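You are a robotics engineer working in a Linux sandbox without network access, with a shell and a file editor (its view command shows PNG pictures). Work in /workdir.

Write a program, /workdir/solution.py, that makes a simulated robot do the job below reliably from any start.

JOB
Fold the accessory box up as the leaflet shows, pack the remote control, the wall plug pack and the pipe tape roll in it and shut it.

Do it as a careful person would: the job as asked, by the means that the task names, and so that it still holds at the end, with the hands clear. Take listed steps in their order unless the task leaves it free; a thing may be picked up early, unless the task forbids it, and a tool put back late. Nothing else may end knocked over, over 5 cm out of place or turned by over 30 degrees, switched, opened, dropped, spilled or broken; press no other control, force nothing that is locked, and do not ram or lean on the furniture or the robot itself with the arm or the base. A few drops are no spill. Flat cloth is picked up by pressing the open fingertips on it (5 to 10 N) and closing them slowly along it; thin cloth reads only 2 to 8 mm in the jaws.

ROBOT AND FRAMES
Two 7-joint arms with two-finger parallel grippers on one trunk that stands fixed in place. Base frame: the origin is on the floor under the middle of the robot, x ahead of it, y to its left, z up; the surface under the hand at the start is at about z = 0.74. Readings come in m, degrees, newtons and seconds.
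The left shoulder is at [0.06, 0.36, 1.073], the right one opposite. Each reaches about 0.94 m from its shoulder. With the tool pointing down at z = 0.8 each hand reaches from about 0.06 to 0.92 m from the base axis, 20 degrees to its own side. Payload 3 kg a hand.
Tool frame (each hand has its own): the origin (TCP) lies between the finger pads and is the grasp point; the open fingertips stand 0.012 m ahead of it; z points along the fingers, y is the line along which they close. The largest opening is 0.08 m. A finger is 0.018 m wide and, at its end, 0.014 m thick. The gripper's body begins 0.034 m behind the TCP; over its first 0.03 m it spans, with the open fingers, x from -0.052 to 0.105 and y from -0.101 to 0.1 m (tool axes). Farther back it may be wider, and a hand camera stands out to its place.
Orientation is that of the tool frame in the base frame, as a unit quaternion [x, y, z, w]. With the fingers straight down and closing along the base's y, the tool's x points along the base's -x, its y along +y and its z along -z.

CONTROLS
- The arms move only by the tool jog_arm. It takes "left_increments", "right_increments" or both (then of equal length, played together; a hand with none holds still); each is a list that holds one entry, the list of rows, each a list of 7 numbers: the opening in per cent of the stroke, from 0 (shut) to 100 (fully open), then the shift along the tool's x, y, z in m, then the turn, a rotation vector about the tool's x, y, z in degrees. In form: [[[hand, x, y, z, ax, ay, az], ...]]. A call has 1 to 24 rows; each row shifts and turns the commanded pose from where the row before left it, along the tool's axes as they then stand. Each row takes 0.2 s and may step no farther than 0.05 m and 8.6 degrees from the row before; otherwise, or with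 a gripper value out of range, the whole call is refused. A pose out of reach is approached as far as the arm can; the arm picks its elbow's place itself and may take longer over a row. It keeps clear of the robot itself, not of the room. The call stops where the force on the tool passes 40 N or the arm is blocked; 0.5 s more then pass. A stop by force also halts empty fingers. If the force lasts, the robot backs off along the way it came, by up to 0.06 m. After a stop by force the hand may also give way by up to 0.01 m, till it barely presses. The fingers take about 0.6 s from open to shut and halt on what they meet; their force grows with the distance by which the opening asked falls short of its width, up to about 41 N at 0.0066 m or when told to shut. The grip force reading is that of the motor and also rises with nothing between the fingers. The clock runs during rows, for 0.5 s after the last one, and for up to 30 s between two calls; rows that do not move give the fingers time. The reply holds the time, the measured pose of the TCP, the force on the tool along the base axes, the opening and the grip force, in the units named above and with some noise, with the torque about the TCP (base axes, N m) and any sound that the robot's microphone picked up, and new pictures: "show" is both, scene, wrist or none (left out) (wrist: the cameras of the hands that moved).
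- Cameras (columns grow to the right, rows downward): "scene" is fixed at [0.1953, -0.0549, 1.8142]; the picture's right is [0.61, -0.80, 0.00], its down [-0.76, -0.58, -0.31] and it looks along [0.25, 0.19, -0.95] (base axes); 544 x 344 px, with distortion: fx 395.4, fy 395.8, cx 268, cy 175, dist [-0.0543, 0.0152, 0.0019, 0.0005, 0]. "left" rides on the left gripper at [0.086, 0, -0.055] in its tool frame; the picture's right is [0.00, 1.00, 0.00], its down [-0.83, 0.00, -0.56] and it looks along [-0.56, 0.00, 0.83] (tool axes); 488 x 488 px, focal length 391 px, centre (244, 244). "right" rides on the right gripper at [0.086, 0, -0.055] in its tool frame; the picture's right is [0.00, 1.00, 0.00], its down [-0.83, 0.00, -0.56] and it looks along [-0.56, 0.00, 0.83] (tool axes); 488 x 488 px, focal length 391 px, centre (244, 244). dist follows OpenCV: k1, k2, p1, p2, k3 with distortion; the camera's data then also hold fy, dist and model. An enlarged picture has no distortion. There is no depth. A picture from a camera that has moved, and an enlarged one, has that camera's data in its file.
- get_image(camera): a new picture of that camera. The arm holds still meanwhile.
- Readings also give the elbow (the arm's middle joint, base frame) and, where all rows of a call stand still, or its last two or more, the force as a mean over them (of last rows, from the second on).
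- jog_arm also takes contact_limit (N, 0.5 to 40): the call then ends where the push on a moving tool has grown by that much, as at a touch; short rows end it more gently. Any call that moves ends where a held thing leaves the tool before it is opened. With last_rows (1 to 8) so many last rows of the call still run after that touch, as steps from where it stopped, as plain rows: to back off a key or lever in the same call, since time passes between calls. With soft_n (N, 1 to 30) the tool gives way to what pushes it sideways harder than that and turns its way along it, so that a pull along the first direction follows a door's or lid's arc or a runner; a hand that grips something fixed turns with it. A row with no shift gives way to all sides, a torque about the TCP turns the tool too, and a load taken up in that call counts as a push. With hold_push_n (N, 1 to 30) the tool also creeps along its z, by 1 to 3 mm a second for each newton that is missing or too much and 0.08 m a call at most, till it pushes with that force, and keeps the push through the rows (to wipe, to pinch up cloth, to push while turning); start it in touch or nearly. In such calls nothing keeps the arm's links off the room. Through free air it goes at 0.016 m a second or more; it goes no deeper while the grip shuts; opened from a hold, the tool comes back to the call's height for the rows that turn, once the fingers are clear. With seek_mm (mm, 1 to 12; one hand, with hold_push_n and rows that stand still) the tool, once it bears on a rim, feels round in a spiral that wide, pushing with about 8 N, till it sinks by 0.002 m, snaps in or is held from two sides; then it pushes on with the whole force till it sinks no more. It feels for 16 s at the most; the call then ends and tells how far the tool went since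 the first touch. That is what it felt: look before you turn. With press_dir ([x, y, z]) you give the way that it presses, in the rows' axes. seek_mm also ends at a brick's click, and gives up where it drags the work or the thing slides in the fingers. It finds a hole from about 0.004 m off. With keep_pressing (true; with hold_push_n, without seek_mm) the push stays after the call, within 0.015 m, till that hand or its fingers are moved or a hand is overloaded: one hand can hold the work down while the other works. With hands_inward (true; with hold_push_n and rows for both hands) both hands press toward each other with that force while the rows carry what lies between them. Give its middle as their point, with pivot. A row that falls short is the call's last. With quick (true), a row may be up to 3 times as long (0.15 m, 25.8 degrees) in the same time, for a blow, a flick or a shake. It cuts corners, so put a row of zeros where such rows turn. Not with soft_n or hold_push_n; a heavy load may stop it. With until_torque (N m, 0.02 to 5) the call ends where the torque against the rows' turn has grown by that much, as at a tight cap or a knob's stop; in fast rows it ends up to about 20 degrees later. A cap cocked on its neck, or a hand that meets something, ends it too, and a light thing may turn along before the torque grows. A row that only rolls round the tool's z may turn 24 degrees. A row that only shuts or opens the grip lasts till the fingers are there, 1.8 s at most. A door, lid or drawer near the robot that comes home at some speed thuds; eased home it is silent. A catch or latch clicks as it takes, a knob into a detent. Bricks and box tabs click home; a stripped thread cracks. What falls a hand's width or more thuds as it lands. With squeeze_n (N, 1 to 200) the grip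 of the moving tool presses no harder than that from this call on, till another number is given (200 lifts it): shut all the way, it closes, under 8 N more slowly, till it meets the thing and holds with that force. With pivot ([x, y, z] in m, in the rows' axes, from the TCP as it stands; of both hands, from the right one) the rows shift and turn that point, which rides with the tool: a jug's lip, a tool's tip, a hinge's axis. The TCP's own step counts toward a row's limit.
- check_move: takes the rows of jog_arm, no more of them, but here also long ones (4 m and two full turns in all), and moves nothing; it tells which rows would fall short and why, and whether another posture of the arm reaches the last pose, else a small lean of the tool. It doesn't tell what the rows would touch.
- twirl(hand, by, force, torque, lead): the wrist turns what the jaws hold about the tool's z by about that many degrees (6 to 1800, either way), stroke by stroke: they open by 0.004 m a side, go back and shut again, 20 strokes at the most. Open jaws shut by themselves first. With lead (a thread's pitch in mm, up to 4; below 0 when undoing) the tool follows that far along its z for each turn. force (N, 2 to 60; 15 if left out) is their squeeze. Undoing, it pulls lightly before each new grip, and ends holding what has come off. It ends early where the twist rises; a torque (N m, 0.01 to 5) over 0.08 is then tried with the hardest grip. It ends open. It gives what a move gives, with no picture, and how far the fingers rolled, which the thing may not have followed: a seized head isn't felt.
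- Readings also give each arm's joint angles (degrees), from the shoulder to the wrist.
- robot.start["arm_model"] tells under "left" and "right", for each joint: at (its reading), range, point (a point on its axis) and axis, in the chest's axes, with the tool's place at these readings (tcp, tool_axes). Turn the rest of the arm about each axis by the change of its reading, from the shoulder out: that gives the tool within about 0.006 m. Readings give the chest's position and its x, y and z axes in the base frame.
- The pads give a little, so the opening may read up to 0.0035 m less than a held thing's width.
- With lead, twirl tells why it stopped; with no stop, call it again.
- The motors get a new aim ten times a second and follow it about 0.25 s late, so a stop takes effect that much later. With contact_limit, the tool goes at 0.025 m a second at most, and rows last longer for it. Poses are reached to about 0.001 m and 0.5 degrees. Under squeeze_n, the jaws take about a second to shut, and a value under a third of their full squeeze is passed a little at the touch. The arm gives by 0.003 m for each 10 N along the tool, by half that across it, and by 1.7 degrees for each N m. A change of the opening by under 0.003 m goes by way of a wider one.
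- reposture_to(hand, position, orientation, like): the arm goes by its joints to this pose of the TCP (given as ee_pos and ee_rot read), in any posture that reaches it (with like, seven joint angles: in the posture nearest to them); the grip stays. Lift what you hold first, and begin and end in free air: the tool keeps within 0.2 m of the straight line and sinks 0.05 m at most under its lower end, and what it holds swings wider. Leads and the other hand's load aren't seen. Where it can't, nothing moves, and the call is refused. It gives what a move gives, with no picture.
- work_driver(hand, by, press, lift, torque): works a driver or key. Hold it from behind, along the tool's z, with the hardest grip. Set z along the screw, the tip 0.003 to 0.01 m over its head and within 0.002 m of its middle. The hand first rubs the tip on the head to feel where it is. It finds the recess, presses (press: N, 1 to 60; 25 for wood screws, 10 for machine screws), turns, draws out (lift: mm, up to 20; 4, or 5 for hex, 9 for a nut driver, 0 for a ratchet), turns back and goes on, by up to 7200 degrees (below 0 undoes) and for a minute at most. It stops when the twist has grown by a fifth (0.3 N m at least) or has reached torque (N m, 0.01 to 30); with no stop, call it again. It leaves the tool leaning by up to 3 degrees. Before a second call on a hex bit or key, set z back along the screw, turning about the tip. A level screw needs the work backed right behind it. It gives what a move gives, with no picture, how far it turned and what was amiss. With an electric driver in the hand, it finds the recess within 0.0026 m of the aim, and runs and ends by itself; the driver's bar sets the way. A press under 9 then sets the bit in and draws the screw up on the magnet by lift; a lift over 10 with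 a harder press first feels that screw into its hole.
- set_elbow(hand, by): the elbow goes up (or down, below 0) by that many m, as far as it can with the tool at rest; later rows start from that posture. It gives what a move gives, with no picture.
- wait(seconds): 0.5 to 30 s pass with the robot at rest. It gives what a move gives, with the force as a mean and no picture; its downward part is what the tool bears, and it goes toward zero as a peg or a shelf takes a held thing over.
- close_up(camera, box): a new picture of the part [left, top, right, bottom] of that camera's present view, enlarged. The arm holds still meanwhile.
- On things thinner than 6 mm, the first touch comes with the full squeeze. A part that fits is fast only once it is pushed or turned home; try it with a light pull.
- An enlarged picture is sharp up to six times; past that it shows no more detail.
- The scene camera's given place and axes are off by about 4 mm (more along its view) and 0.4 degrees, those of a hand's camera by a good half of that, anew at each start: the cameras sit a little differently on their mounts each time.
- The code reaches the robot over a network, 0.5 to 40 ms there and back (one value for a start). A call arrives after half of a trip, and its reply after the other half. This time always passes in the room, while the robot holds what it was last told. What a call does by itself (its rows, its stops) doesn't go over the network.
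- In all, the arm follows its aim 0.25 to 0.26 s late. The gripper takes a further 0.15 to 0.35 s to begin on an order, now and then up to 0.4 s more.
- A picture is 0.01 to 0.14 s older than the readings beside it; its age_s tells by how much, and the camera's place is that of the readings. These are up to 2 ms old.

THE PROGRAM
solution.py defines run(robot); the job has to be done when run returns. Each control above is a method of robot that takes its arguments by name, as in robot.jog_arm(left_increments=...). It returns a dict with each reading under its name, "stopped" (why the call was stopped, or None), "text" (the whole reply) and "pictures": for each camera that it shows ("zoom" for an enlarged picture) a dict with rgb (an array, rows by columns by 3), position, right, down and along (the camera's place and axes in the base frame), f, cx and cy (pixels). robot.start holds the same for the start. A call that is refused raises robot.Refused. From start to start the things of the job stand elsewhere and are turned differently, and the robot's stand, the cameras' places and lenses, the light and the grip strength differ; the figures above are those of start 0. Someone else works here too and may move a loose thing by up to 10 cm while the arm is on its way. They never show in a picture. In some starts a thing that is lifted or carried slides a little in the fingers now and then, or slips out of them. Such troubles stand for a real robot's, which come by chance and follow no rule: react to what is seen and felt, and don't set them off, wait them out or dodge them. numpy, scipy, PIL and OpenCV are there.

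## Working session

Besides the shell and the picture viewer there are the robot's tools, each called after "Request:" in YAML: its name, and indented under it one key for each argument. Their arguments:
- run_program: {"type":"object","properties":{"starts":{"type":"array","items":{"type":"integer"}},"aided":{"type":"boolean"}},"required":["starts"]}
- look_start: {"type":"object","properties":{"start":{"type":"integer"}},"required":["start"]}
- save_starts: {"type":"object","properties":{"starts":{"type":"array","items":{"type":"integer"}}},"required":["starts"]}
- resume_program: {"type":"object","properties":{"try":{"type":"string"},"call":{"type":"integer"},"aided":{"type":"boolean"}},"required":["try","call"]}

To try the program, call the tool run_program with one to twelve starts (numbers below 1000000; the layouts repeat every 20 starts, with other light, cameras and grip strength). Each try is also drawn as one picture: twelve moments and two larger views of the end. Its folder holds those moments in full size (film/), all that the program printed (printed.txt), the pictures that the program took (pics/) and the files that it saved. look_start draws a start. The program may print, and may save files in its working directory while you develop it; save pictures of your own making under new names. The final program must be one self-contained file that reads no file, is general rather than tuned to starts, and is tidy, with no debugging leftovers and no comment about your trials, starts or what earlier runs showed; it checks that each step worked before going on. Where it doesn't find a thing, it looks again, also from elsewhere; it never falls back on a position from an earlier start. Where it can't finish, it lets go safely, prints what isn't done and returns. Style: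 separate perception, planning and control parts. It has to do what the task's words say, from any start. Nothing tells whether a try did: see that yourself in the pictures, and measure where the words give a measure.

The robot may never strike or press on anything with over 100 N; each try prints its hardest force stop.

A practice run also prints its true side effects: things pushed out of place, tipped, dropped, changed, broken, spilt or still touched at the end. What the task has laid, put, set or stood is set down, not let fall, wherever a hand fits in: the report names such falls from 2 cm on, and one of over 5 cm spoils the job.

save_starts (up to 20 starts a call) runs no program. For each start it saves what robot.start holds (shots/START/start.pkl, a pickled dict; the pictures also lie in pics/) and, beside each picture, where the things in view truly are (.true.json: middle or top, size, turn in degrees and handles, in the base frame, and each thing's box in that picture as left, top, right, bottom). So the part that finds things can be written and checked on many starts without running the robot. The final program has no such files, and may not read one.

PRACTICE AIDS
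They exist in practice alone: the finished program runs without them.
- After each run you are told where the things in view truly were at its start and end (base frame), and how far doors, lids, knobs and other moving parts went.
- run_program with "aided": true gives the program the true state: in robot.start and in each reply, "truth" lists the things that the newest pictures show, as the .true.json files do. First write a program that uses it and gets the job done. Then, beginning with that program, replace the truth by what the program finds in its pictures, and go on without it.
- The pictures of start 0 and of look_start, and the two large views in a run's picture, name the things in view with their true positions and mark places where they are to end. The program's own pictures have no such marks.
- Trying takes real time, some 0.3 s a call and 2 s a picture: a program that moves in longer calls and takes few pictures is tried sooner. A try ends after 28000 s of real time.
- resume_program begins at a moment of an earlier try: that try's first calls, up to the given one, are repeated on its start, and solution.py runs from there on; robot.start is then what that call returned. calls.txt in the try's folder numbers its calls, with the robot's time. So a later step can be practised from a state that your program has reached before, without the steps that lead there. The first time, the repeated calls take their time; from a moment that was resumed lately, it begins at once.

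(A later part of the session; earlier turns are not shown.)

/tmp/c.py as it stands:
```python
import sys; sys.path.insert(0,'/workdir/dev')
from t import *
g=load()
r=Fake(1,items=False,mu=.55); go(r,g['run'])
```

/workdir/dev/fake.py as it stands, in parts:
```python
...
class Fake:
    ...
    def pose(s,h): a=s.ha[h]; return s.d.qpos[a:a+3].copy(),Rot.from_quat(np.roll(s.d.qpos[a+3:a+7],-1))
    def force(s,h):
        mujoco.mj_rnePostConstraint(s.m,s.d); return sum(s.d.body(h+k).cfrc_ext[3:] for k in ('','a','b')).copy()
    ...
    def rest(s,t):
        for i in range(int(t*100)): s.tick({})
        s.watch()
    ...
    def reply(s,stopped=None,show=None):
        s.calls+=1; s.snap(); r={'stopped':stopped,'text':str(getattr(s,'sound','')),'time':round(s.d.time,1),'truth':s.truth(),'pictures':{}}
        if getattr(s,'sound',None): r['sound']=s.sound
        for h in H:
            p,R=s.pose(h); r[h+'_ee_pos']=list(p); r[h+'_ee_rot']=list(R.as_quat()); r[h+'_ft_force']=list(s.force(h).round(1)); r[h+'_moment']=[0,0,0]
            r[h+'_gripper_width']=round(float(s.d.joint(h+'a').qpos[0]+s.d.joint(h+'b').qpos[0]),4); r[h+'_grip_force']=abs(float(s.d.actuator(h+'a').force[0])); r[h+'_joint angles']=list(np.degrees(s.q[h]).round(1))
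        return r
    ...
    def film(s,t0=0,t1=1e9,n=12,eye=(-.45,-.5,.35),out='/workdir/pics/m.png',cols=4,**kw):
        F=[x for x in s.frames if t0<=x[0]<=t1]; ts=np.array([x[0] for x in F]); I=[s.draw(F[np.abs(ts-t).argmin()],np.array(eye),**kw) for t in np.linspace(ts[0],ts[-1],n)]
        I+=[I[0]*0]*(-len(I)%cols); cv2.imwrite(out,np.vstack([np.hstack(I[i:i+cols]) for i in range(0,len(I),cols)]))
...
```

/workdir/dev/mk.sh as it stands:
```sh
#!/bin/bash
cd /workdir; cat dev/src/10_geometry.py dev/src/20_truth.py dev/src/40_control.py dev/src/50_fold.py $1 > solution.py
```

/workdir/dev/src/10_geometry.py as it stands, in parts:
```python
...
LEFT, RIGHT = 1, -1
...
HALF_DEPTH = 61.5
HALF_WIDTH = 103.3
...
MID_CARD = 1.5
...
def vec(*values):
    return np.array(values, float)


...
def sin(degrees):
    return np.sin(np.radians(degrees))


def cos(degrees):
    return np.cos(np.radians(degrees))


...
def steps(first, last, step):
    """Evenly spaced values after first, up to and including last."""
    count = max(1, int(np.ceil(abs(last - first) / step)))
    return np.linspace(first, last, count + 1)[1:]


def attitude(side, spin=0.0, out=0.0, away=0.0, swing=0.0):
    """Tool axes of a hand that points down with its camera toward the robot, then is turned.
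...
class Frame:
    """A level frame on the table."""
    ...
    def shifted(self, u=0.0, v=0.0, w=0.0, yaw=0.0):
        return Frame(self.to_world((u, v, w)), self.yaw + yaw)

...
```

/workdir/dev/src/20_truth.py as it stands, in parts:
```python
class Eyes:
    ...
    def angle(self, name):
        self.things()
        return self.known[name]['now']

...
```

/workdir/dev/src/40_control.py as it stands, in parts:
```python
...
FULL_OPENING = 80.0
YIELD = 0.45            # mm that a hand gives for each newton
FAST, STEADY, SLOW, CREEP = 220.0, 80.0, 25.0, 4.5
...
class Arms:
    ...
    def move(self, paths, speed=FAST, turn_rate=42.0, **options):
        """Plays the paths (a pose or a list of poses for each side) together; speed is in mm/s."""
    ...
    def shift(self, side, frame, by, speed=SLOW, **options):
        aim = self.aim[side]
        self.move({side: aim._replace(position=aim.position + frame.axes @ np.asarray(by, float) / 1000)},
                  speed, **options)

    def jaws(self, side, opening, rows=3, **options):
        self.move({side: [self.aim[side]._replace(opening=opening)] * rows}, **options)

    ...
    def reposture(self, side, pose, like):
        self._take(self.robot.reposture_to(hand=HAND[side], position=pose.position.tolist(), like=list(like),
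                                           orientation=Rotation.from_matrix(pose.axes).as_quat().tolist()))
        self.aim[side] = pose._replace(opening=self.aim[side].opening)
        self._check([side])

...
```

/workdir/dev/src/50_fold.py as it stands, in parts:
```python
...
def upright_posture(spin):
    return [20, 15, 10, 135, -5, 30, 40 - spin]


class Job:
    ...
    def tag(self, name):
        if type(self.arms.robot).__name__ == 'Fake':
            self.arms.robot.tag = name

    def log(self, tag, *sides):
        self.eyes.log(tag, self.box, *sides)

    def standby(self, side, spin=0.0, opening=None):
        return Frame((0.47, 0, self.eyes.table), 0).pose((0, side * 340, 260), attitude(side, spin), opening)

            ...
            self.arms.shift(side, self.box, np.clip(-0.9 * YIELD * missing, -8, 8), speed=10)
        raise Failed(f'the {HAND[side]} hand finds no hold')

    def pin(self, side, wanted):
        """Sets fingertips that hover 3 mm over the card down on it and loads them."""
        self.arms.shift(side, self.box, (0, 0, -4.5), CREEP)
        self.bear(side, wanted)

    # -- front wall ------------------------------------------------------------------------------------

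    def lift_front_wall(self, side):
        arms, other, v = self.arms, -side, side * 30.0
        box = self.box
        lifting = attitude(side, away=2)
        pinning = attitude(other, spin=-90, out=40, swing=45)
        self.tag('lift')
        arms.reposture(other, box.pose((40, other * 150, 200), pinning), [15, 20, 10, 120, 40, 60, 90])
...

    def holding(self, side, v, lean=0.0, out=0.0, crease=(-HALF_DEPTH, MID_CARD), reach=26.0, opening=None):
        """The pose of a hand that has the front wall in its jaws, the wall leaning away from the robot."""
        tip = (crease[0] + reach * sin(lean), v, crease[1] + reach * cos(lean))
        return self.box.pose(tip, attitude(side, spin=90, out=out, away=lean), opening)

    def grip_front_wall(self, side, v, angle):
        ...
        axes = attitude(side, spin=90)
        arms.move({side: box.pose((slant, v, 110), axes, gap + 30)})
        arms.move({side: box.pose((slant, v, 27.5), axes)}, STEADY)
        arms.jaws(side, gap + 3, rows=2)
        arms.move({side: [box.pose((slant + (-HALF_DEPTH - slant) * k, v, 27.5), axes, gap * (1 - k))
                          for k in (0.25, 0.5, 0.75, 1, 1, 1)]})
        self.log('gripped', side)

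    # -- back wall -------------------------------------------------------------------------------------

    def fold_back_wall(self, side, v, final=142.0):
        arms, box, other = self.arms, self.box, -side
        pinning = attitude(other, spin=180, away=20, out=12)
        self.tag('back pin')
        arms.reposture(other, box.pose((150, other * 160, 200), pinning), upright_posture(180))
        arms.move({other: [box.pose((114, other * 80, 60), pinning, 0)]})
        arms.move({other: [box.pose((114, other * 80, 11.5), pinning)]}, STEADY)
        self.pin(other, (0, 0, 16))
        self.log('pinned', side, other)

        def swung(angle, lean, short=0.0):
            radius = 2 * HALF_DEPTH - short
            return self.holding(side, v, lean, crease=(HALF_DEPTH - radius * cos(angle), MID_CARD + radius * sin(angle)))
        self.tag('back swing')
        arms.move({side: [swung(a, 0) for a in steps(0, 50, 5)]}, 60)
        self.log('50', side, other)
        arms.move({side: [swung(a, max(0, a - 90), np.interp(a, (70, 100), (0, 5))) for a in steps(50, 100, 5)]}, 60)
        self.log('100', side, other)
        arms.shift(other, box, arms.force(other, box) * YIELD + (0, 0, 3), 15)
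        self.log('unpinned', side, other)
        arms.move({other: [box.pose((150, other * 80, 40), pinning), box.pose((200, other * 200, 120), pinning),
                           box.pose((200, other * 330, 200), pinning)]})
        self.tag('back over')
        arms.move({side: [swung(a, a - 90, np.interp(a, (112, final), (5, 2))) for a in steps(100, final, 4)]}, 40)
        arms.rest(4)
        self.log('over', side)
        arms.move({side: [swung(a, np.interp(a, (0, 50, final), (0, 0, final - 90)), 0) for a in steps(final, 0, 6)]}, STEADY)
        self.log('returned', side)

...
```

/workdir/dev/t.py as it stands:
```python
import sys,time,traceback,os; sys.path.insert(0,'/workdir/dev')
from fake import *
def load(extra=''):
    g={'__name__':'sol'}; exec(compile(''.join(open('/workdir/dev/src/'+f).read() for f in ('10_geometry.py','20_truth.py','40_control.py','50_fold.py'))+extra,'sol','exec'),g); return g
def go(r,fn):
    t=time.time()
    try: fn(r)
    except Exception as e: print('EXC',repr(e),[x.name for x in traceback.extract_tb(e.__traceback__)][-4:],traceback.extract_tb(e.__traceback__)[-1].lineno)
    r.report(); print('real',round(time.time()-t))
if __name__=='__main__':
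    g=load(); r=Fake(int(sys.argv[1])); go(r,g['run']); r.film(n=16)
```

```bash
cd /workdir/dev
python3 - <<'E'
s=open('src/50_fold.py').read()
a=s.index("    def fold_back_wall"); 
s=s[:a]+'''    def fold_back_wall(self, side, v, final=136.0):
        arms, box, other = self.arms, self.box, -side
        pinning = attitude(other, spin=180, away=20, out=12)
        self.tag('back pin')
        arms.reposture(other, box.pose((150, other * 160, 200), pinning), upright_posture(180))
        arms.move({other: [box.pose((114, other * 80, 60), pinning, 0)]})
        arms.move({other: [box.pose((114, other * 80, 11.5), pinning)]}, STEADY)
        self.pin(other, (0, 0, 16))
        self.log('pinned', side, other)

        def swung(angle, short=0.0, drawn=0.0):
            radius = 2 * HALF_DEPTH - short
            return self.holding(side, v, np.interp(angle, (90, 120, final), (0, 30, 42)),
                                crease=(HALF_DEPTH - drawn - radius * cos(angle), MID_CARD + radius * sin(angle)))
        self.tag('back swing')
        arms.move({side: [swung(a) for a in steps(0, 50, 5)]}, 60)
        self.log('50', side, other)
        arms.move({side: [swung(a, np.interp(a, (70, 100), (0, 5))) for a in steps(50, 100, 5)]}, 60)
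        self.log('100', side, other)
        arms.shift(other, box, arms.force(other, box) * YIELD + (0, 0, 3), 15)
        self.log('unpinned', side, other)
        arms.move({other: [box.pose((150, other * 80, 40), pinning), box.pose((200, other * 200, 120), pinning),
                           box.pose((200, other * 330, 200), pinning)]})
        self.tag('back over')
        arms.move({side: [swung(a, np.interp(a, (112, final), (5, 2)), np.interp(a, (124, final), (0, 12)))
                          for a in steps(100, final, 4)]}, 40)
        arms.rest(4)
        self.log('over', side)
        self.tag('back return')
        arms.move({side: [swung(a, 0, np.interp(a, (100, final), (25, 12))) for a in steps(final, 0, 6)]}, STEADY)
        self.box = box.shifted(u=-25)
        self.log('returned', side)

    def drag(self, side, v, goal):
        """Slides the box over the table by its front wall."""
        self.tag('drag')
        self.box = goal
        self.arms.move({side: self.holding(side, v)}, STEADY, turn_rate=20)
        self.log('dragged', side)

    def overfold_front_wall(self, side, v, lean=31.0):
        arms = self.arms
        self.tag('front over')
        arms.move({side: [self.holding(side, v, a) for a in steps(0, lean, 4)]})
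        arms.rest(3)
        self.log('over', side)
        arms.move({side: [self.holding(side, v, a) for a in steps(lean, 0, 8)]})
        self.log('back', side)

    def swap_holder(self, side):
        """The given hand takes the front wall over from the other one."""
        arms, box, other = self.arms, self.box, -side
        self.tag('swap')
        axes = attitude(side, spin=90)
        arms.move({side: box.pose((-HALF_DEPTH, side * 150, 150), axes, 36)})
        arms.move({side: [box.pose((-HALF_DEPTH, side * HOLD_AT, 90), axes), self.holding(side, side * HOLD_AT)]})
        arms.jaws(side, 0, rows=5)
        self.log('both', side, other)
        arms.jaws(other, 36)
        axes = attitude(other, spin=90)
        arms.move({other: [box.pose((-HALF_DEPTH, other * HOLD_AT, 90), axes), box.pose((-HALF_DEPTH, other * 170, 130), axes)]})
        self.log('swapped', side)

    # -- ears ------------------------------------------------------------------------------------------

    def peg(self, side, place, axes):
        """The pose of an open hand that has the tip of its inner finger at the place."""
        return self.box.pose(np.asarray(place, float) + side * 47 * axes[:, 1], axes, FULL_OPENING)

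    def fold_front_ear(self, side, final=152.0):
        arms, axes = self.arms, attitude(side)
        self.tag('front ear')

        def pushing(angle, height=36.0):
            off = 9 * abs(cos(angle)) + 7 * abs(sin(angle)) + MID_CARD
            return self.peg(side, (-HALF_DEPTH + 40 * sin(angle) - off * cos(angle),
                                   side * (EAR_CREASE + 40 * cos(angle) + off * sin(angle)), height), axes)
        arms.move({side: pushing(-12, 110)})
        arms.move({side: pushing(-12)})
        arms.move({side: [pushing(a) for a in steps(-12, final, 10)]}, 50)
        arms.rest(3.5)
        self.log('front ear', side, -side)
        arms.move({side: [pushing(a) for a in steps(final, 70, 20)] + [pushing(70, 100)]}, STEADY)
        self.log('left it')

    def fold_back_ear(self, side, final=150.0):
        arms = self.arms
        self.tag('back ear')
        lean = 90 - self.eyes.angle('back wall')

        def pushing(angle, out=0.0):
            def blend(*values):
                return np.interp(angle, (0, 45, 90, 120), values)
            axes = attitude(side, spin=blend(90, 55, 10, 0), out=blend(35, 28, 5, 0), away=blend(0, -12, -10, -4))
            radius, off, height = blend(34, 34, 38, 42), blend(14, 14, 12, 12), blend(24, 24, 30, 36)
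            ahead = radius * sin(angle) - off * cos(angle)
            place = vec(HALF_DEPTH + height * sin(lean) - ahead * cos(lean),
                        side * (EAR_CREASE + radius * cos(angle) + off * sin(angle)),
                        height * cos(lean) + ahead * sin(lean))
            return self.peg(side, place + (0, side * out, out / 2), axes)
        arms.move({side: self.box.pose((40, side * 260, 130), attitude(side, spin=60, out=20), FULL_OPENING)})
        arms.move({side: [pushing(-20, 70), pushing(-20)]})
        arms.move({side: [pushing(a) for a in steps(-20, final, 8)]}, 50)
        arms.rest(3.5)
        self.log('back ear', side, -side)
        arms.move({side: [pushing(a) for a in steps(final, 95, 20)] + [self.peg(side, (0, side * 130, 100), attitude(side))]}, STEADY)
        self.log('left it')

    def fold_ears(self, side):
        self.fold_front_ear(side)
        self.fold_back_ear(side)


HOLD_AT = 70.0
EAR_CREASE = 100.3


def run(robot):
    job = Job(robot)
    job.box = job.eyes.box()
    side = LEFT if job.box.yaw > 0 else RIGHT
    job.lift_front_wall(side)
    job.arms.reposture(-side, job.standby(-side), upright_posture(0))
    job.arms.reposture(side, job.box.pose((-80, side * 100, 150), attitude(side, spin=90)), upright_posture(90))
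    job.arms.jaws(side, 50, rows=1, show='both')
    job.box = job.eyes.box()
    job.grip_front_wall(side, side * HOLD_AT, job.eyes.angle('front wall'))
    job.fold_back_wall(side, side * HOLD_AT)
    job.drag(side, side * HOLD_AT, Frame((0.46, 0, job.eyes.table), 0))
    job.overfold_front_wall(side, side * HOLD_AT)
    job.arms.reposture(-side, job.standby(-side), upright_posture(0))
    job.fold_ears(-side)
    job.swap_holder(-side)
    job.fold_ears(side)
'''
open('src/50_fold.py','w').write(s)
E
cat > /tmp/e.py <<'E'
import sys; sys.path.insert(0,'/workdir/dev')
from t import *
g=load('''
def part(robot):
    job=Job(robot); job.box=job.eyes.box(); side=RIGHT
    job.arms.reposture(-side, job.standby(-side), upright_posture(0))
    job.arms.reposture(side, job.box.pose((-80, side * 100, 150), attitude(side, spin=90)), upright_posture(90))
    job.grip_front_wall(side, side * HOLD_AT, job.eyes.angle('front wall'))
    job.fold_ears(-side)
    job.swap_holder(-side)
    job.fold_ears(side)
''')
r=Fake(1,items=False,pose=(.46,0,0),edge=.25,folds={'front wall':66,'back wall':74}); go(r,g['part']); r.film(t0=10,t1=45,n=16,eye=(-.3,.6,.35))
E
(python3 /tmp/c.py > /tmp/c.out 2>&1 &) ; python3 /tmp/e.py; sleep 45; cat /tmp/c.out
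```

```text
   8.3 gripped box [0, 0, 1] y0.0 bw=71 fw=90 | r [-61.7, -70.0, 27.8] F[0, 0, 1] o2.3
  18.3 front ear box [0, -1, 1] y0.0 bw=71 fw=90 lfe=150 | l [-31.0, 118.3, 36.4] F[1, 1, 1] o79.9 | r [-61.8, -70.6, 27.7] F[-1, -1, 0] o2.3
  20.6 left it box [0, 0, 1] y0.2 bw=71 fw=90 lfe=83
  34.3 back ear box [1, -2, 2] y-0.6 bw=64 fw=90 lbe=142 lfe=83 | l [43.4, 117.4, 44.5] F[0, 1, 0] o79.9 | r [-61.4, -70.7, 27.8] F[0, -2, 1] o2.4
  36.6 left it box [0, -1, 1] y-0.2 bw=71 fw=90 lbe=78 lfe=83
  42.3 both box [0, -1, 1] y-0.0 bw=71 fw=90 lbe=78 lfe=83 | l [-61.4, 70.0, 27.5] F[0, 0, 0] o2.3 | r [-61.5, -70.1, 27.7] F[0, 0, 0] o2.3
  44.9 swapped box [0, -1, 2] y-0.0 bw=71 fw=90 lbe=78 lfe=83 | l [-61.5, 70.0, 27.7] F[0, 0, 0] o2.3
  55.9 front ear box [0, 0, 2] y-0.1 bw=71 fw=90 lbe=78 lfe=83 rfe=150 | r [-31.1, -118.3, 36.2] F[1, -1, 0] o79.9 | l [-61.8, 70.5, 27.6] F[-1, 1, 0] o2.3
  58.2 left it box [0, -1, 2] y-0.2 bw=71 fw=90 lbe=78 lfe=83 rfe=83
  71.9 back ear box [1, 1, 2] y0.6 bw=64 fw=90 lbe=78 lfe=83 rbe=142 rfe=83 | r [43.3, -117.4, 44.5] F[0, -1, 0] o79.9 | l [-61.4, 70.7, 27.8] F[0, 2, 1] o2.4
  74.2 left it box [0, 0, 2] y0.2 bw=71 fw=90 lbe=78 lfe=83 rbe=79 rfe=83
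               gap 0.27 bulge l7 lim 20 r4 low 0.236 rl7 side 0.48  
grip           gap 0.252 bulge l7 lim 22 r4 low 0.114 rl7 side 0.48  right body/front wall 10@7
front ear      gap 0.037 bulge bulge lim 11 l4 low 0.113 ll7 side 0.48  right body/front wall 10@9; left body/front wall 10@45
back ear       gap 0.011 bulge bulge lim 20 l4 low 0.077 ll7 side 0.53  right block/right lid wing 8@65; left camera/table 9@25; left block/left lid wing 9@27; right camera/table 9@62
swap           gap -0.004 bulge bulge lim 16 r4 low 0.113 ll7 side 0.48  right body/front wall 10@37; left body/front wall 10@41
calls 34 time 74 hardest 30
real 28
   7.6 at edge box [2, 0, 1] y-0.1  | l [-130.6, 30.0, 1.0] F[0, 0, 0] o-0.0 | r [48.0, 30.0, 12.0] F[0, 0, 0] o-0.0
  11.6 pinned box [2, 0, 1] y-0.1  | l [-130.7, 30.0, 1.0] F[0, 0, 0] o-0.0 | r [47.7, 29.9, 8.4] F[7, 0, 24] o-0.0
  15.3 loaded box [2, 0, 1] y-0.1  | l [-130.5, 30.0, 1.1] F[-17, 0, 0] o-0.0 | r [47.5, 29.9, 8.4] F[6, 0, 24] o-0.0
  16.8 arc 8 box [0, 0, 1] y-0.1 fw=8 | l [-131.8, 30.1, 9.4] F[-16, 0, 0] o-0.0 | r [45.5, 29.9, 8.4] F[6, 0, 24] o-0.0
  18.1 arc 14 box [0, 0, 1] y-0.1 fw=13 | l [-130.5, 30.1, 15.7] F[-17, 0, -1] o-0.0 | r [45.5, 29.9, 8.4] F[6, 0, 24] o-0.0
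  19.4 arc 20 box [0, 0, 1] y-0.1 fw=20 | l [-128.4, 30.1, 22.6] F[-17, 0, 1] o-0.0 | r [45.5, 29.9, 8.4] F[6, 0, 24] o-0.0
  20.8 arc 28 box [0, 0, 1] y-0.1 fw=29 | l [-124.1, 30.1, 31.7] F[-16, 0, 4] o-0.0 | r [45.5, 29.8, 8.4] F[6, 0, 24] o-0.0
  22.3 arc 37 box [0, 0, 1] y-0.1 fw=40 | l [-117.8, 30.1, 41.0] F[-14, 0, 6] o-0.0 | r [45.5, 29.8, 8.4] F[6, 0, 24] o-0.0
  23.8 arc 46 box [1, 0, 1] y-0.1 fw=50 | l [-110.0, 30.1, 48.8] F[-12, 0, 8] o-0.0 | r [45.4, 29.8, 8.4] F[6, 0, 24] o-0.0
  25.3 arc 54 box [1, 0, 1] y-0.1 fw=59 | l [-102.0, 30.1, 54.6] F[-10, 0, 10] o-0.0 | r [45.4, 29.8, 8.4] F[6, 0, 24] o-0.0
  27.6 backed box [0, 0, 1] y-0.1 fw=26 | l [-138.0, 30.0, 10.0] F[0, 0, 0] o-0.0 | r [45.1, 29.8, 8.4] F[5, 0, 24] o-0.0
  36.0 pushed box [0, 0, 1] y-0.1 fw=117 | l [-49.5, 41.5, 47.8] F[-3, -1, 2] o-0.0 | r [44.6, 29.8, 8.4] F[4, 0, 24] o-0.0
  41.0 front up box [0, 0, 1] y-0.1 fw=64
  50.7 gripped box [0, 0, 1] y-0.1 fw=90 | l [-61.8, 70.0, 27.8] F[-1, 0, 1] o2.3
  60.2 pinned box [0, 0, 1] y-0.1 fw=90 | l [-61.6, 70.0, 27.8] F[0, 0, 1] o2.3 | r [114.0, -80.0, 8.2] F[0, 0, 14] o-0.0
  62.7 50 box [21, 1, 52] y-0.8 t45 bw=40 fw=45 l=6 | l [-20.1, 71.6, 122.6] F[-5, 3, 2] o2.4 | r [114.9, -80.3, 8.4] F[2, -1, 14] o-0.0
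  65.6 100 box [72, 1, 62] y178.7 t97 bw=97 fw=4 | l [85.7, 70.2, 149.2] F[-1, 0, 13] o2.4 | r [114.7, -80.3, 8.2] F[1, 0, 14] o-0.0
  66.9 unpinned box [72, 1, 62] y179.1 t97 bw=97 fw=4 | l [85.7, 70.2, 149.1] F[-1, 1, 13] o2.4 | r [114.7, -80.2, 11.2] F[0, 0, 0] o-0.0
  76.9 over box [98, 0, 47] y-179.9 t133 bw=133 | l [156.7, 70.2, 110.1] F[6, 0, 11] o2.4
  83.8 returned box [0, 0, 2] y-0.0 bw=70 fw=89 | l [-61.8, 70.1, 27.9] F[-1, 0, 1] o2.3
  84.9 dragged box [0, 0, 2] y-0.1 bw=70 fw=89 | l [-61.8, 69.8, 27.9] F[-1, 0, 1] o2.3
  90.0 over box [0, 0, 2] y-0.2 t1 bw=63 fw=120 | l [-48.5, 69.9, 24.5] F[-1, 0, 2] o2.3
  91.3 back box [0, 0, 2] y-0.2 bw=70 fw=89 | l [-61.6, 69.9, 27.7] F[0, 0, 0] o2.3
 105.9 front ear box [0, 1, 2] y-0.0 bw=70 fw=90 rfe=150 | r [-31.0, -118.3, 36.5] F[1, -1, 1] o79.9 | l [-61.8, 70.5, 27.3] F[-1, 1, 0] o2.3
 108.2 left it box [0, 0, 2] y-0.2 bw=70 fw=90 rfe=83
 121.9 back ear box [1, 2, 2] y0.6 bw=64 fw=89 rbe=142 rfe=83 | r [43.9, -117.4, 44.7] F[0, -1, 0] o79.9 | l [-61.4, 70.7, 27.8] F[0, 2, 1] o2.4
 124.2 left it box [1, 1, 2] y0.2 bw=70 fw=89 rbe=78 rfe=83
 129.9 both box [0, 1, 2] y0.0 bw=70 fw=90 rbe=78 rfe=83 | r [-61.4, -70.0, 27.5] F[0, 0, 0] o2.3 | l [-61.5, 70.2, 27.7] F[0, 0, 0] o2.3
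 132.5 swapped box [0, 1, 2] y0.0 t1 bw=70 fw=89 rbe=78 rfe=83 | r [-61.4, -70.0, 27.7] F[0, 0, 0] o2.3
 143.5 front ear box [0, 0, 2] y0.0 bw=70 fw=90 lfe=151 rbe=78 rfe=83 | l [-31.0, 118.3, 36.5] F[1, 1, 1] o79.9 | r [-61.8, -70.5, 27.3] F[-1, -1, 0] o2.3
 145.8 left it box [0, 1, 2] y0.2 t1 bw=70 fw=89 lfe=83 rbe=78 rfe=83
 159.5 back ear box [1, -1, 2] y-0.6 t1 bw=64 fw=89 lbe=143 lfe=83 rbe=78 rfe=83 | l [43.8, 117.4, 44.6] F[0, 1, 0] o79.9 | r [-61.4, -70.7, 27.8] F[0, -2, 1] o2.4
 161.8 left it box [1, 0, 2] y-0.2 t1 bw=70 fw=89 lbe=79 lfe=83 rbe=78 rfe=83
lift           gap 0.058 l7 l5b lim 22 l4 low 0.053 rl7 side 0.48  left body/right camera 10@2; left block/right camera 11@32
grip           gap 0.234 l7 bulge lim 23 l4 low 0.113 ll7 side 0.48  left body/front wall 10@50
back pin       gap 0.098 hand hand lim 27 r4 low 0.077 rl7 side 0.48  left body/front wall 10@51
back swing     gap 0.037 l7 bulge lim 25 r7 low 0.077 rl7 side 0.5  left body/front wall 10@61; right block/right outer wall 10@66; right block/base 10@66
back over      gap 0.233 bulge hand lim 25 r7 low 0.157 ll7 side 0.5  left body/front wall 10@70
back return    gap 0.234 bulge bulge lim 25 r7 low 0.113 ll7 side 0.5  left body/front wall 9@77
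drag           gap 0.367 l7 elbow lim 25 r7 low 0.113 ll7 side 0.5  left body/front wall 9@84
front over     gap 0.269 l7 hand lim 25 r4 low 0.091 ll7 side 0.5  left body/lid 0@86; left body/left lid wing 1@86; left body/back wall 1@86; left body/front wall 9@85
front ear      gap 0.042 bulge bulge lim 11 l4 low 0.113 ll7 side 0.48  right body/front wall 9@133; left body/front wall 10@96
back ear       gap 0.011 bulge bulge lim 19 l4 low 0.076 ll7 side 0.54  right camera/table 9@112; left body/front wall 9@112; right block/right lid wing 9@114; right body/front wall 9@146
swap           gap -0.001 bulge bulge lim 16 l4 low 0.113 ll7 side 0.48  left body/front wall 9@124; right body/front wall 9@129
TOUCH 87.0 ('front over', 'left body', 'lid')
calls 77 time 162 hardest 33
real 61
```

```bash
cd /workdir/dev; python3 - <<'E'
s=open('src/50_fold.py').read()
s=s.replace("def holding(self, side, v, lean=0.0, out=0.0,","def holding(self, side, v, lean=0.0, out=7.0,")
s=s.replace("""        axes = attitude(side, spin=90)
        arms.move({side: box.pose((slant""","""        axes = attitude(side, spin=90, out=7)
        arms.move({side: box.pose((slant""")
s=s.replace("axes = attitude(side, spin=90)\n        arms.move({side: box.pose((-HALF_DEPTH, side * 150","axes = attitude(side, spin=90, out=7)\n        arms.move({side: box.pose((-HALF_DEPTH, side * 150")
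s=s.replace("axes = attitude(other, spin=90)","axes = attitude(other, spin=90, out=7)")
s=s.replace("lean=31.0","lean=24.0")
s=s.replace("out=blend(35, 28, 5, 0)","out=blend(28, 23, 5, 0)").replace("blend(34, 34, 38, 42), blend(14, 14, 12, 12), blend(24, 24, 30, 36)","blend(41, 39, 39, 42), blend(14, 14, 12, 12), blend(28, 28, 31, 36)")
s=s.replace('''

HOLD_AT = 70.0''','''
    # -- side walls ------------------------------------------------------------------------------------

    def raise_side_wall(self, side):
        arms, box, other = self.arms, self.box, -side
        self.tag('raise side')

        def tipped(angle, press=0.0):
            return self.holding(other, other * HOLD_AT, crease=(HALF_DEPTH - 2 * HALF_DEPTH * cos(angle),
                                                                MID_CARD + 2 * HALF_DEPTH * sin(angle) - press))

        def lifting(angle):
            lean = np.interp(angle, (45, 90), (28, 8))
            radius = np.interp(angle, (20, 60, 95), (121, 119, 112))
            return box.pose((np.interp(angle, (20, 70), (-38, -10)), side * (HALF_WIDTH + radius * cos(angle) + 11 * sin(angle) + 3),
                             MID_CARD + radius * sin(angle) - 11 * cos(angle)), attitude(side, spin=90, out=lean), 0)
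        axes = attitude(side, spin=90, out=28)
        arms.move({side: [box.pose((-38, side * 270, 110), axes, 0), box.pose((-38, side * 256, 30), axes)]})
        arms.move({other: [tipped(a) for a in steps(0, 32, 8)]}, STEADY)
        arms.move({side: box.pose((-34, side * 222, 28), axes)}, STEADY)
        self.log('under', side, other)
        arms.move({other: [tipped(a) for a in steps(32, 0, 8)]}, 50)
        arms.move({other: tipped(0, 5)}, 10)
        self.log('down', side, other)
        arms.move({side: [lifting(a) for a in steps(20, 96, 8)]}, 60)
        self.log('raised', side, other)
        arms.move({side: [lifting(70), box.pose((0, side * 225, 110), attitude(side, spin=70, out=15))]}, STEADY)
        self.log('let go', side, other)

    def straddling(self, side, inner, opening, lean):
        """The pose of a hand whose inner finger has the lower edge of its pad at inner, given as (|v|, w)."""
        axes = attitude(side, out=lean)
        return self.box.pose(vec(0, side * inner[0], inner[1]) + side * opening / 2 * axes[:, 1], axes, opening)

    def roll_inner_wall(self, side):
        arms, other = self.arms, -side
        self.tag('roll')
        arms.move({side: self.straddling(side, (235, 95), 56, 15)})
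        arms.move({side: [self.straddling(side, at, 56, 15) for at in ((205, 92), (165, 108), (125, 112), (100, 109), (82, 98), (68, 84))]}, 60)
        self.log('over', side, other)
        arms.move({side: [self.straddling(side, at, 56, 15) for at in ((60, 68), (56, 56))]}, 40)
        self.log('level', side, other)
        arms.move({side: [self.straddling(side, at, gap, lean) for at, gap, lean in (((59, 45), 50, 12), ((66, 35), 42, 8), ((76, 28), 31, 4))]}, 20)
        self.log('down', side, other)
        arms.move({side: [self.straddling(side, (105.5 - gap, 26), gap, 0) for gap in (24, 24, 18, 18, 12, 12)]}, 20)
        self.log('nearly', side, other)
        arms.move({side: [self.box.pose((0, side * 100.3, 26), attitude(side), 0)] * 4})
        self.log('squeezed', side, other)
        print(arms.reply.get('sound'), arms.clicked)
        arms.jaws(side, 24)
        self.log('opened', side, other)
        arms.move({side: [self.box.pose((0, side * 100.3, 90), attitude(side)), self.box.pose((0, side * 170, 140), attitude(side))]})
        arms.move({other: self.holding(other, other * HOLD_AT)}, 20)
        self.log('rolled', other)


HOLD_AT = 70.0''')
s=s.replace("""    job.fold_ears(side)
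""","""    job.fold_ears(side)
    job.raise_side_wall(side)
    job.roll_inner_wall(side)
    job.swap_holder(side)
    job.raise_side_wall(-side)
    job.roll_inner_wall(-side)
""")
open('src/50_fold.py','w').write(s)
E
cat > /tmp/w.py <<'E'
import sys; sys.path.insert(0,'/workdir/dev')
from t import *
g=load('''
def part(robot):
    job=Job(robot); job.box=job.eyes.box(); side=RIGHT
    job.arms.reposture(-side, job.standby(-side), upright_posture(0))
    job.arms.reposture(side, job.box.pose((-80, side * 100, 150), attitude(side, spin=90)), upright_posture(90))
    job.grip_front_wall(side, side * HOLD_AT, job.eyes.angle('front wall'))
    side=LEFT
    job.raise_side_wall(side)
    job.roll_inner_wall(side)
    job.swap_holder(side)
    job.raise_side_wall(-side)
    job.roll_inner_wall(-side)
''')
r=Fake(1,items=False,pose=(.46,0,0),edge=.25,folds={'front wall':66,'back wall':72,'left front ear':83,'right front ear':83,'left back ear':78,'right back ear':78}); go(r,g['part']); r.film(t0=12,t1=40,n=16,eye=(-.55,.25,.2))
E
(python3 /tmp/e.py > /tmp/c.out 2>&1 &) ; python3 /tmp/w.py; sleep 5; tail -7 /tmp/c.out; grep 'left it' /tmp/c.out | tail -1
```

```text
   8.3 gripped box [0, 0, 1] y0.0 bw=69 fw=90 lbe=78 lfe=83 rbe=78 rfe=83 | r [-61.7, -70.0, 27.7] F[0, 0, 0] o2.3
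  14.8 under box [10, -6, 34] y-0.6 t30 bw=65 fw=60 lbe=78 lfe=83 rbe=78 rfe=83 | l [-33.6, 226.7, 27.8] F[1, 10, 0] o-0.0 | r [-43.3, -74.8, 92.9] F[-1, -10, 0] o2.3
  18.0 down box [2, -2, 1] y-0.8 bw=69 fw=90 lbe=78 lfe=83 liw=7 low=14 lwt=8 rbe=78 rfe=83 | l [-34.2, 222.6, 27.6] F[-1, 1, -1] o-0.0 | r [-61.1, -70.8, 27.6] F[1, -2, 11] o2.4
  22.5 raised box [1, -2, 1] y-0.4 bw=68 fw=90 lbe=89 lfe=90 liw=4 low=89 lwt=5 rbe=78 rfe=83 | l [-10.0, 106.0, 114.3] F[0, 1, 1] o-0.0 | r [-61.3, -70.8, 27.2] F[0, -2, 10] o2.3
  24.8 let go box [1, -2, 1] y-0.4 bw=69 fw=90 lbe=78 lfe=87 low=44 rbe=78 rfe=83 | l [-0.0, 225.0, 110.0] F[0, 0, 0] o-0.0 | r [-61.3, -70.7, 27.1] F[0, -2, 10] o2.3
  31.2 over box [1, -1, 1] y-0.4 bw=69 fw=90 lbe=78 lfe=87 low=44 rbe=78 rfe=83 | l [-0.0, 95.0, 76.8] F[0, 0, 0] o56.0 | r [-61.3, -70.6, 26.6] F[0, -1, 9] o2.3
  32.7 level box [1, -1, 1] y-0.4 bw=69 fw=90 lbe=78 lfe=86 low=36 rbe=78 rfe=83 | l [-0.0, 83.0, 48.8] F[0, 0, 0] o56.0 | r [-61.3, -70.5, 26.6] F[0, -1, 9] o2.3
  34.6 down box [1, -1, 1] y-0.4 bw=69 fw=90 lbe=78 lfe=86 low=35 rbe=78 rfe=83 | l [-0.0, 91.4, 27.0] F[0, 0, 0] o31.0 | r [-61.3, -70.5, 26.4] F[0, -1, 9] o2.3
  36.3 nearly box [1, -1, 1] y-0.4 bw=69 fw=90 lbe=78 lfe=86 low=36 rbe=78 rfe=83 | l [-0.0, 99.4, 26.1] F[0, 0, 0] o12.0 | r [-61.3, -70.5, 26.4] F[0, -1, 8] o2.3
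  37.6 squeezed box [1, -1, 1] y-0.3 bw=69 fw=90 lbe=78 lfe=90 low=36 rbe=78 rfe=83 | l [-0.1, 99.8, 26.0] F[0, 0, 0] o2.2 | r [-61.3, -70.2, 26.3] F[0, 0, 8] o2.3
None False
  38.7 opened box [1, -1, 1] y-0.3 bw=69 fw=90 lbe=78 lfe=86 low=36 rbe=78 rfe=83 | l [-0.0, 100.2, 26.1] F[0, 0, 0] o24.0 | r [-61.3, -70.2, 26.2] F[0, 0, 8] o2.3
  40.9 rolled box [1, -1, 2] y-0.2 t1 bw=69 fw=89 lbe=78 lfe=86 low=44 rbe=78 rfe=83 | r [-61.4, -70.2, 27.7] F[0, 0, 0] o2.3
  46.6 both box [0, -1, 2] y-0.0 t1 bw=69 fw=89 lbe=78 lfe=86 low=41 rbe=78 rfe=83 | l [-61.4, 70.0, 27.5] F[0, 0, 0] o2.3 | r [-61.4, -70.1, 27.7] F[0, 0, 0] o2.3
  49.2 swapped box [0, -1, 2] y-0.0 t1 bw=69 fw=89 lbe=78 lfe=86 low=41 rbe=78 rfe=83 | l [-61.4, 70.0, 27.7] F[0, 0, 0] o2.3
  53.9 under box [9, 6, 35] y0.6 t31 bw=64 fw=59 lbe=78 lfe=83 low=44 rbe=78 rfe=83 | r [-33.5, -227.1, 27.7] F[1, -11, -1] o-0.0 | l [-43.3, 75.2, 92.9] F[-1, 11, 1] o2.3
  57.1 down box [0, 1, 2] y-1.6 t1 bw=69 fw=86 lbe=78 lfe=83 low=44 rbe=78 rfe=83 riw=8 row=13 rwt=8 | r [-34.4, -222.8, 27.7] F[-1, -2, -1] o-0.0 | l [-60.9, 72.7, 27.3] F[0, 6, 10] o3.4
  61.6 raised box [-2, -2, 2] y-3.2 bw=68 fw=87 lbe=78 lfe=84 low=44 rbe=90 rfe=90 riw=5 row=90 rwt=6 | r [-10.0, -106.1, 114.2] F[0, -1, 0] o-0.0 | l [-61.0, 72.1, 25.7] F[0, 4, 7] o3.6
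  63.9 let go box [-3, -2, 2] y-3.4 bw=69 fw=88 lbe=78 lfe=84 low=44 rbe=78 rfe=85 row=45 | r [-0.0, -225.0, 110.0] F[0, 0, 0] o-0.0 | l [-61.0, 71.4, 25.6] F[0, 3, 7] o3.6
  70.3 over box [-3, -3, 2] y-3.6 bw=69 fw=88 lbe=78 lfe=84 low=44 rbe=78 rfe=85 row=45 | r [0.0, -95.0, 76.8] F[0, 0, 0] o56.0 | l [-61.0, 71.1, 25.4] F[0, 2, 6] o3.6
  71.8 level box [-3, -3, 2] y-3.5 bw=71 fw=87 lbe=78 lfe=84 low=44 rbe=79 rfe=83 row=38 | r [-1.5, -83.3, 50.2] F[-3, 0, 3] o56.0 | l [-61.0, 70.7, 25.4] F[0, 2, 6] o3.6
  73.7 down box [-1, -3, 1] y-2.8 bw=78 fw=87 lbe=78 lfe=84 low=44 rbe=82 rfe=82 row=36 | r [-3.8, -91.8, 34.2] F[-8, -1, 16] o31.0 | l [-60.2, 69.5, 24.8] F[2, -1, 5] o3.6
  75.4 nearly box [-1, -3, 1] y-2.8 bw=78 fw=87 lbe=78 lfe=84 low=44 rbe=83 rfe=82 row=39 | r [-3.6, -100.2, 32.7] F[-8, -1, 15] o12.1 | l [-60.0, 69.6, 24.8] F[2, -1, 5] o3.6
  76.7 squeezed box [0, -3, 1] y-2.7 bw=77 fw=86 lbe=78 lfe=83 low=43 rbe=89 rfe=88 row=39 | r [-3.2, -100.9, 33.0] F[-7, -1, 16] o-0.0 | l [-60.2, 69.6, 24.7] F[2, -1, 5] o3.6
None False
  77.8 opened box [0, -3, 2] y-2.6 bw=80 fw=86 lbe=78 lfe=83 low=43 rbe=76 rfe=80 row=33 | r [-3.5, -101.3, 29.8] F[-8, -2, 8] o24.2 | l [-59.8, 69.5, 25.4] F[3, -1, 6] o3.5
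  80.0 rolled box [-3, -3, 4] y-3.4 t2 bw=68 fw=86 lbe=78 lfe=83 low=43 rbe=78 rfe=83 row=45 | l [-60.7, 70.1, 29.3] F[1, 0, 4] o3.3
               gap 0.27 bulge l7 lim 20 r4 low 0.236 rl7 side 0.48  
grip           gap 0.275 bulge l7 lim 20 r4 low 0.113 rl7 side 0.48  right body/right front ear 7@6; right body/front wall 7@7
raise side     gap 0.082 bulge bulge lim 1 l1 low 0.098 ll7 side 0.51  left camera/left inner wall 0@49; left body/front wall 5@54; right body/front wall 7@8; left body/left front ear 7@49
roll           gap 0.018 bulge l7 lim 1 l1 low 0.107 ll7 side 0.48  left body/left inner wall 0@31; left camera/left inner wall 0@64; right body/right inner wall 0@70; left body/front wall 4@75
swap           gap 0.08 l7 l7 lim 1 l1 low 0.112 ll7 side 0.55  left camera/left inner wall 0@45; right body/front wall 5@47; left body/front wall 6@45; left body/left front ear 7@45
TOUCH 31.6 ('roll', 'left body', 'left inner wall')
TOUCH 44.6 ('swap', 'left camera', 'left inner wall')
TOUCH 49.4 ('raise side', 'left camera', 'left inner wall')
TOUCH 64.1 ('roll', 'left camera', 'left inner wall')
TOUCH 70.5 ('roll', 'right body', 'right inner wall')
calls 44 time 80 hardest 18
real 23
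```

```bash
cd /workdir/dev; python3 - <<'E'
s=open('src/50_fold.py').read()
a=s.index("        def lifting(angle):\n            lean = np.interp(angle, (45, 90)"); b=s.index("    def straddling")
s=s[:a]+'''        def lifting(angle):
            def blend(*values):
                return np.interp(angle, (15, 30, 58, 85), values)
            radius, off = blend(122, 118, 104, 104), blend(17, 17, 13, 25)
            tip = (blend(-47, -45, -30, 0), side * (HALF_WIDTH + radius * cos(angle) + off * sin(angle) + blend(6, 3, 0, 0)),
                   MID_CARD + radius * sin(angle) - off * cos(angle) + blend(11, 8, 0, 0))
            return box.pose(tip, attitude(side, spin=blend(90, 90, 90, 0), out=blend(28, 28, 28, 15)), 0)
        axes = attitude(side, spin=90, out=28)
        arms.reposture(side, box.pose((-47, side * 270, 130), axes), upright_posture(90))
        arms.move({side: box.pose((-47, side * 256, 30), axes, 0), other: [tipped(a) for a in steps(0, 40, 8)]}, STEADY * 2)
        arms.move({side: lifting(15)}, STEADY)
        self.log('under', side, other)
        arms.move({other: [tipped(a) for a in steps(40, 0, 8)]}, 60)
        arms.move({other: tipped(0, 5)}, 10)
        self.log('down', side, other)
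        arms.move({side: [lifting(a) for a in steps(15, 58, 7)]}, 60)
        self.log('58', side, other)
        arms.move({side: [lifting(a) for a in steps(58, 85, 3)]}, 60)
        self.log('raised', side, other)

'''+s[b:]
s=s.replace('''        arms.move({side: self.straddling(side, (235, 95), 56, 15)})
        arms.move({side: [self.straddling(side, at, 56, 15) for at in ((205, 92), (165, 108), (125, 112), (100, 109), (82, 98), (68, 84))]}, 60)''','''        arms.move({side: [self.straddling(side, (137, 104), gap, 15) for gap in (14, 28, 42, 56)]})
        arms.move({side: [self.straddling(side, at, 56, 15) for at in ((120, 105), (100, 104), (82, 96), (68, 83))]}, 60)''')
open('src/50_fold.py','w').write(s)
E
python3 /tmp/w.py; cat /tmp/c.out | tail -12
```

```text
   8.3 gripped box [0, 0, 1] y0.0 bw=69 fw=90 lbe=78 lfe=83 rbe=78 rfe=83 | r [-61.7, -70.0, 27.7] F[0, 0, 0] o2.3
  14.7 under box [15, 0, 41] y-0.0 t39 bw=64 fw=51 lbe=78 lfe=83 rbe=78 rfe=83 | l [-47.0, 231.5, 27.7] F[0, 0, 0] o-0.0 | r [-32.7, -70.0, 106.3] F[0, 0, 0] o2.3
  18.3 down box [1, -1, 1] y-0.4 bw=69 fw=90 lbe=78 lfe=83 liw=6 low=11 lwt=6 rbe=78 rfe=83 | l [-47.1, 231.9, 27.3] F[0, 1, -1] o-0.0 | r [-61.3, -70.3, 27.6] F[0, -1, 11] o2.3
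EXC Stopped('force on the left tool passed its limit') ['part', 'raise_side_wall', 'move', '_check'] 225
               gap 0.27 bulge l7 lim 20 r4 low 0.236 rl7 side 0.48  
grip           gap 0.275 bulge l7 lim 20 r4 low 0.113 rl7 side 0.48  right body/right front ear 7@6; right body/front wall 7@7
raise side     gap 0.184 bulge l7 lim 14 l4 low 0.098 ll7 side 0.48  left body/left inner wall 4@14; right body/front wall 7@8; right body/right front ear 9@8; left block/left inner wall 11@14
calls 13 time 21 hardest 51
real 6
  55.3 front ear box [0, 0, 2] y-0.1 bw=71 fw=90 lbe=79 lfe=83 rfe=150 | r [-31.0, -118.3, 36.2] F[1, -1, 0] o79.9 | l [-61.8, 70.5, 27.6] F[-1, 1, 0] o2.3
  57.6 left it box [0, -1, 2] y-0.2 bw=71 fw=90 lbe=79 lfe=83 rfe=83
  70.9 back ear box [1, 1, 2] y0.5 bw=64 fw=90 lbe=78 lfe=83 rbe=143 rfe=83 | r [43.3, -117.3, 44.5] F[0, -1, 0] o79.9 | l [-61.5, 70.6, 27.8] F[0, 1, 1] o2.3
  73.0 left it box [0, 0, 2] y0.2 bw=71 fw=90 lbe=79 lfe=83 rbe=79 rfe=83
               gap 0.27 bulge l7 lim 20 r4 low 0.236 rl7 side 0.48  
grip           gap 0.275 bulge l7 lim 20 r4 low 0.113 rl7 side 0.48  right body/front wall 7@7; right body/right front ear 10@7
front ear      gap 0.034 bulge bulge lim 11 l4 low 0.112 ll7 side 0.48  right body/front wall 7@8; left body/front wall 7@44; left body/left front ear 9@44; right body/right front ear 10@8
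back ear       gap -0.019 bulge bulge lim 20 l4 low 0.088 ll7 side 0.53  right block/right lid wing 0@64; left block/left lid wing 1@28; right body/lid 4@26; right body/right lid wing 4@26
swap           gap -0.017 bulge bulge lim 14 r4 low 0.112 ll7 side 0.49  right body/front wall 7@36; left body/front wall 7@40; left body/left front ear 9@40; right body/right front ear 10@36
TOUCH 64.6 ('back ear', 'right block', 'right lid wing')
calls 34 time 73 hardest 25
real 29
```

```bash
cd /workdir/dev; sed -i 's/r.film(t0=12,t1=40,n=16,eye=(-.55,.25,.2))/r.film(t0=float(sys.argv[1]),t1=float(sys.argv[2]),n=12,eye=(-.55,.25,.1))/' /tmp/w.py; python3 /tmp/w.py 14 21 >/dev/null
```

```text
(no output)
```

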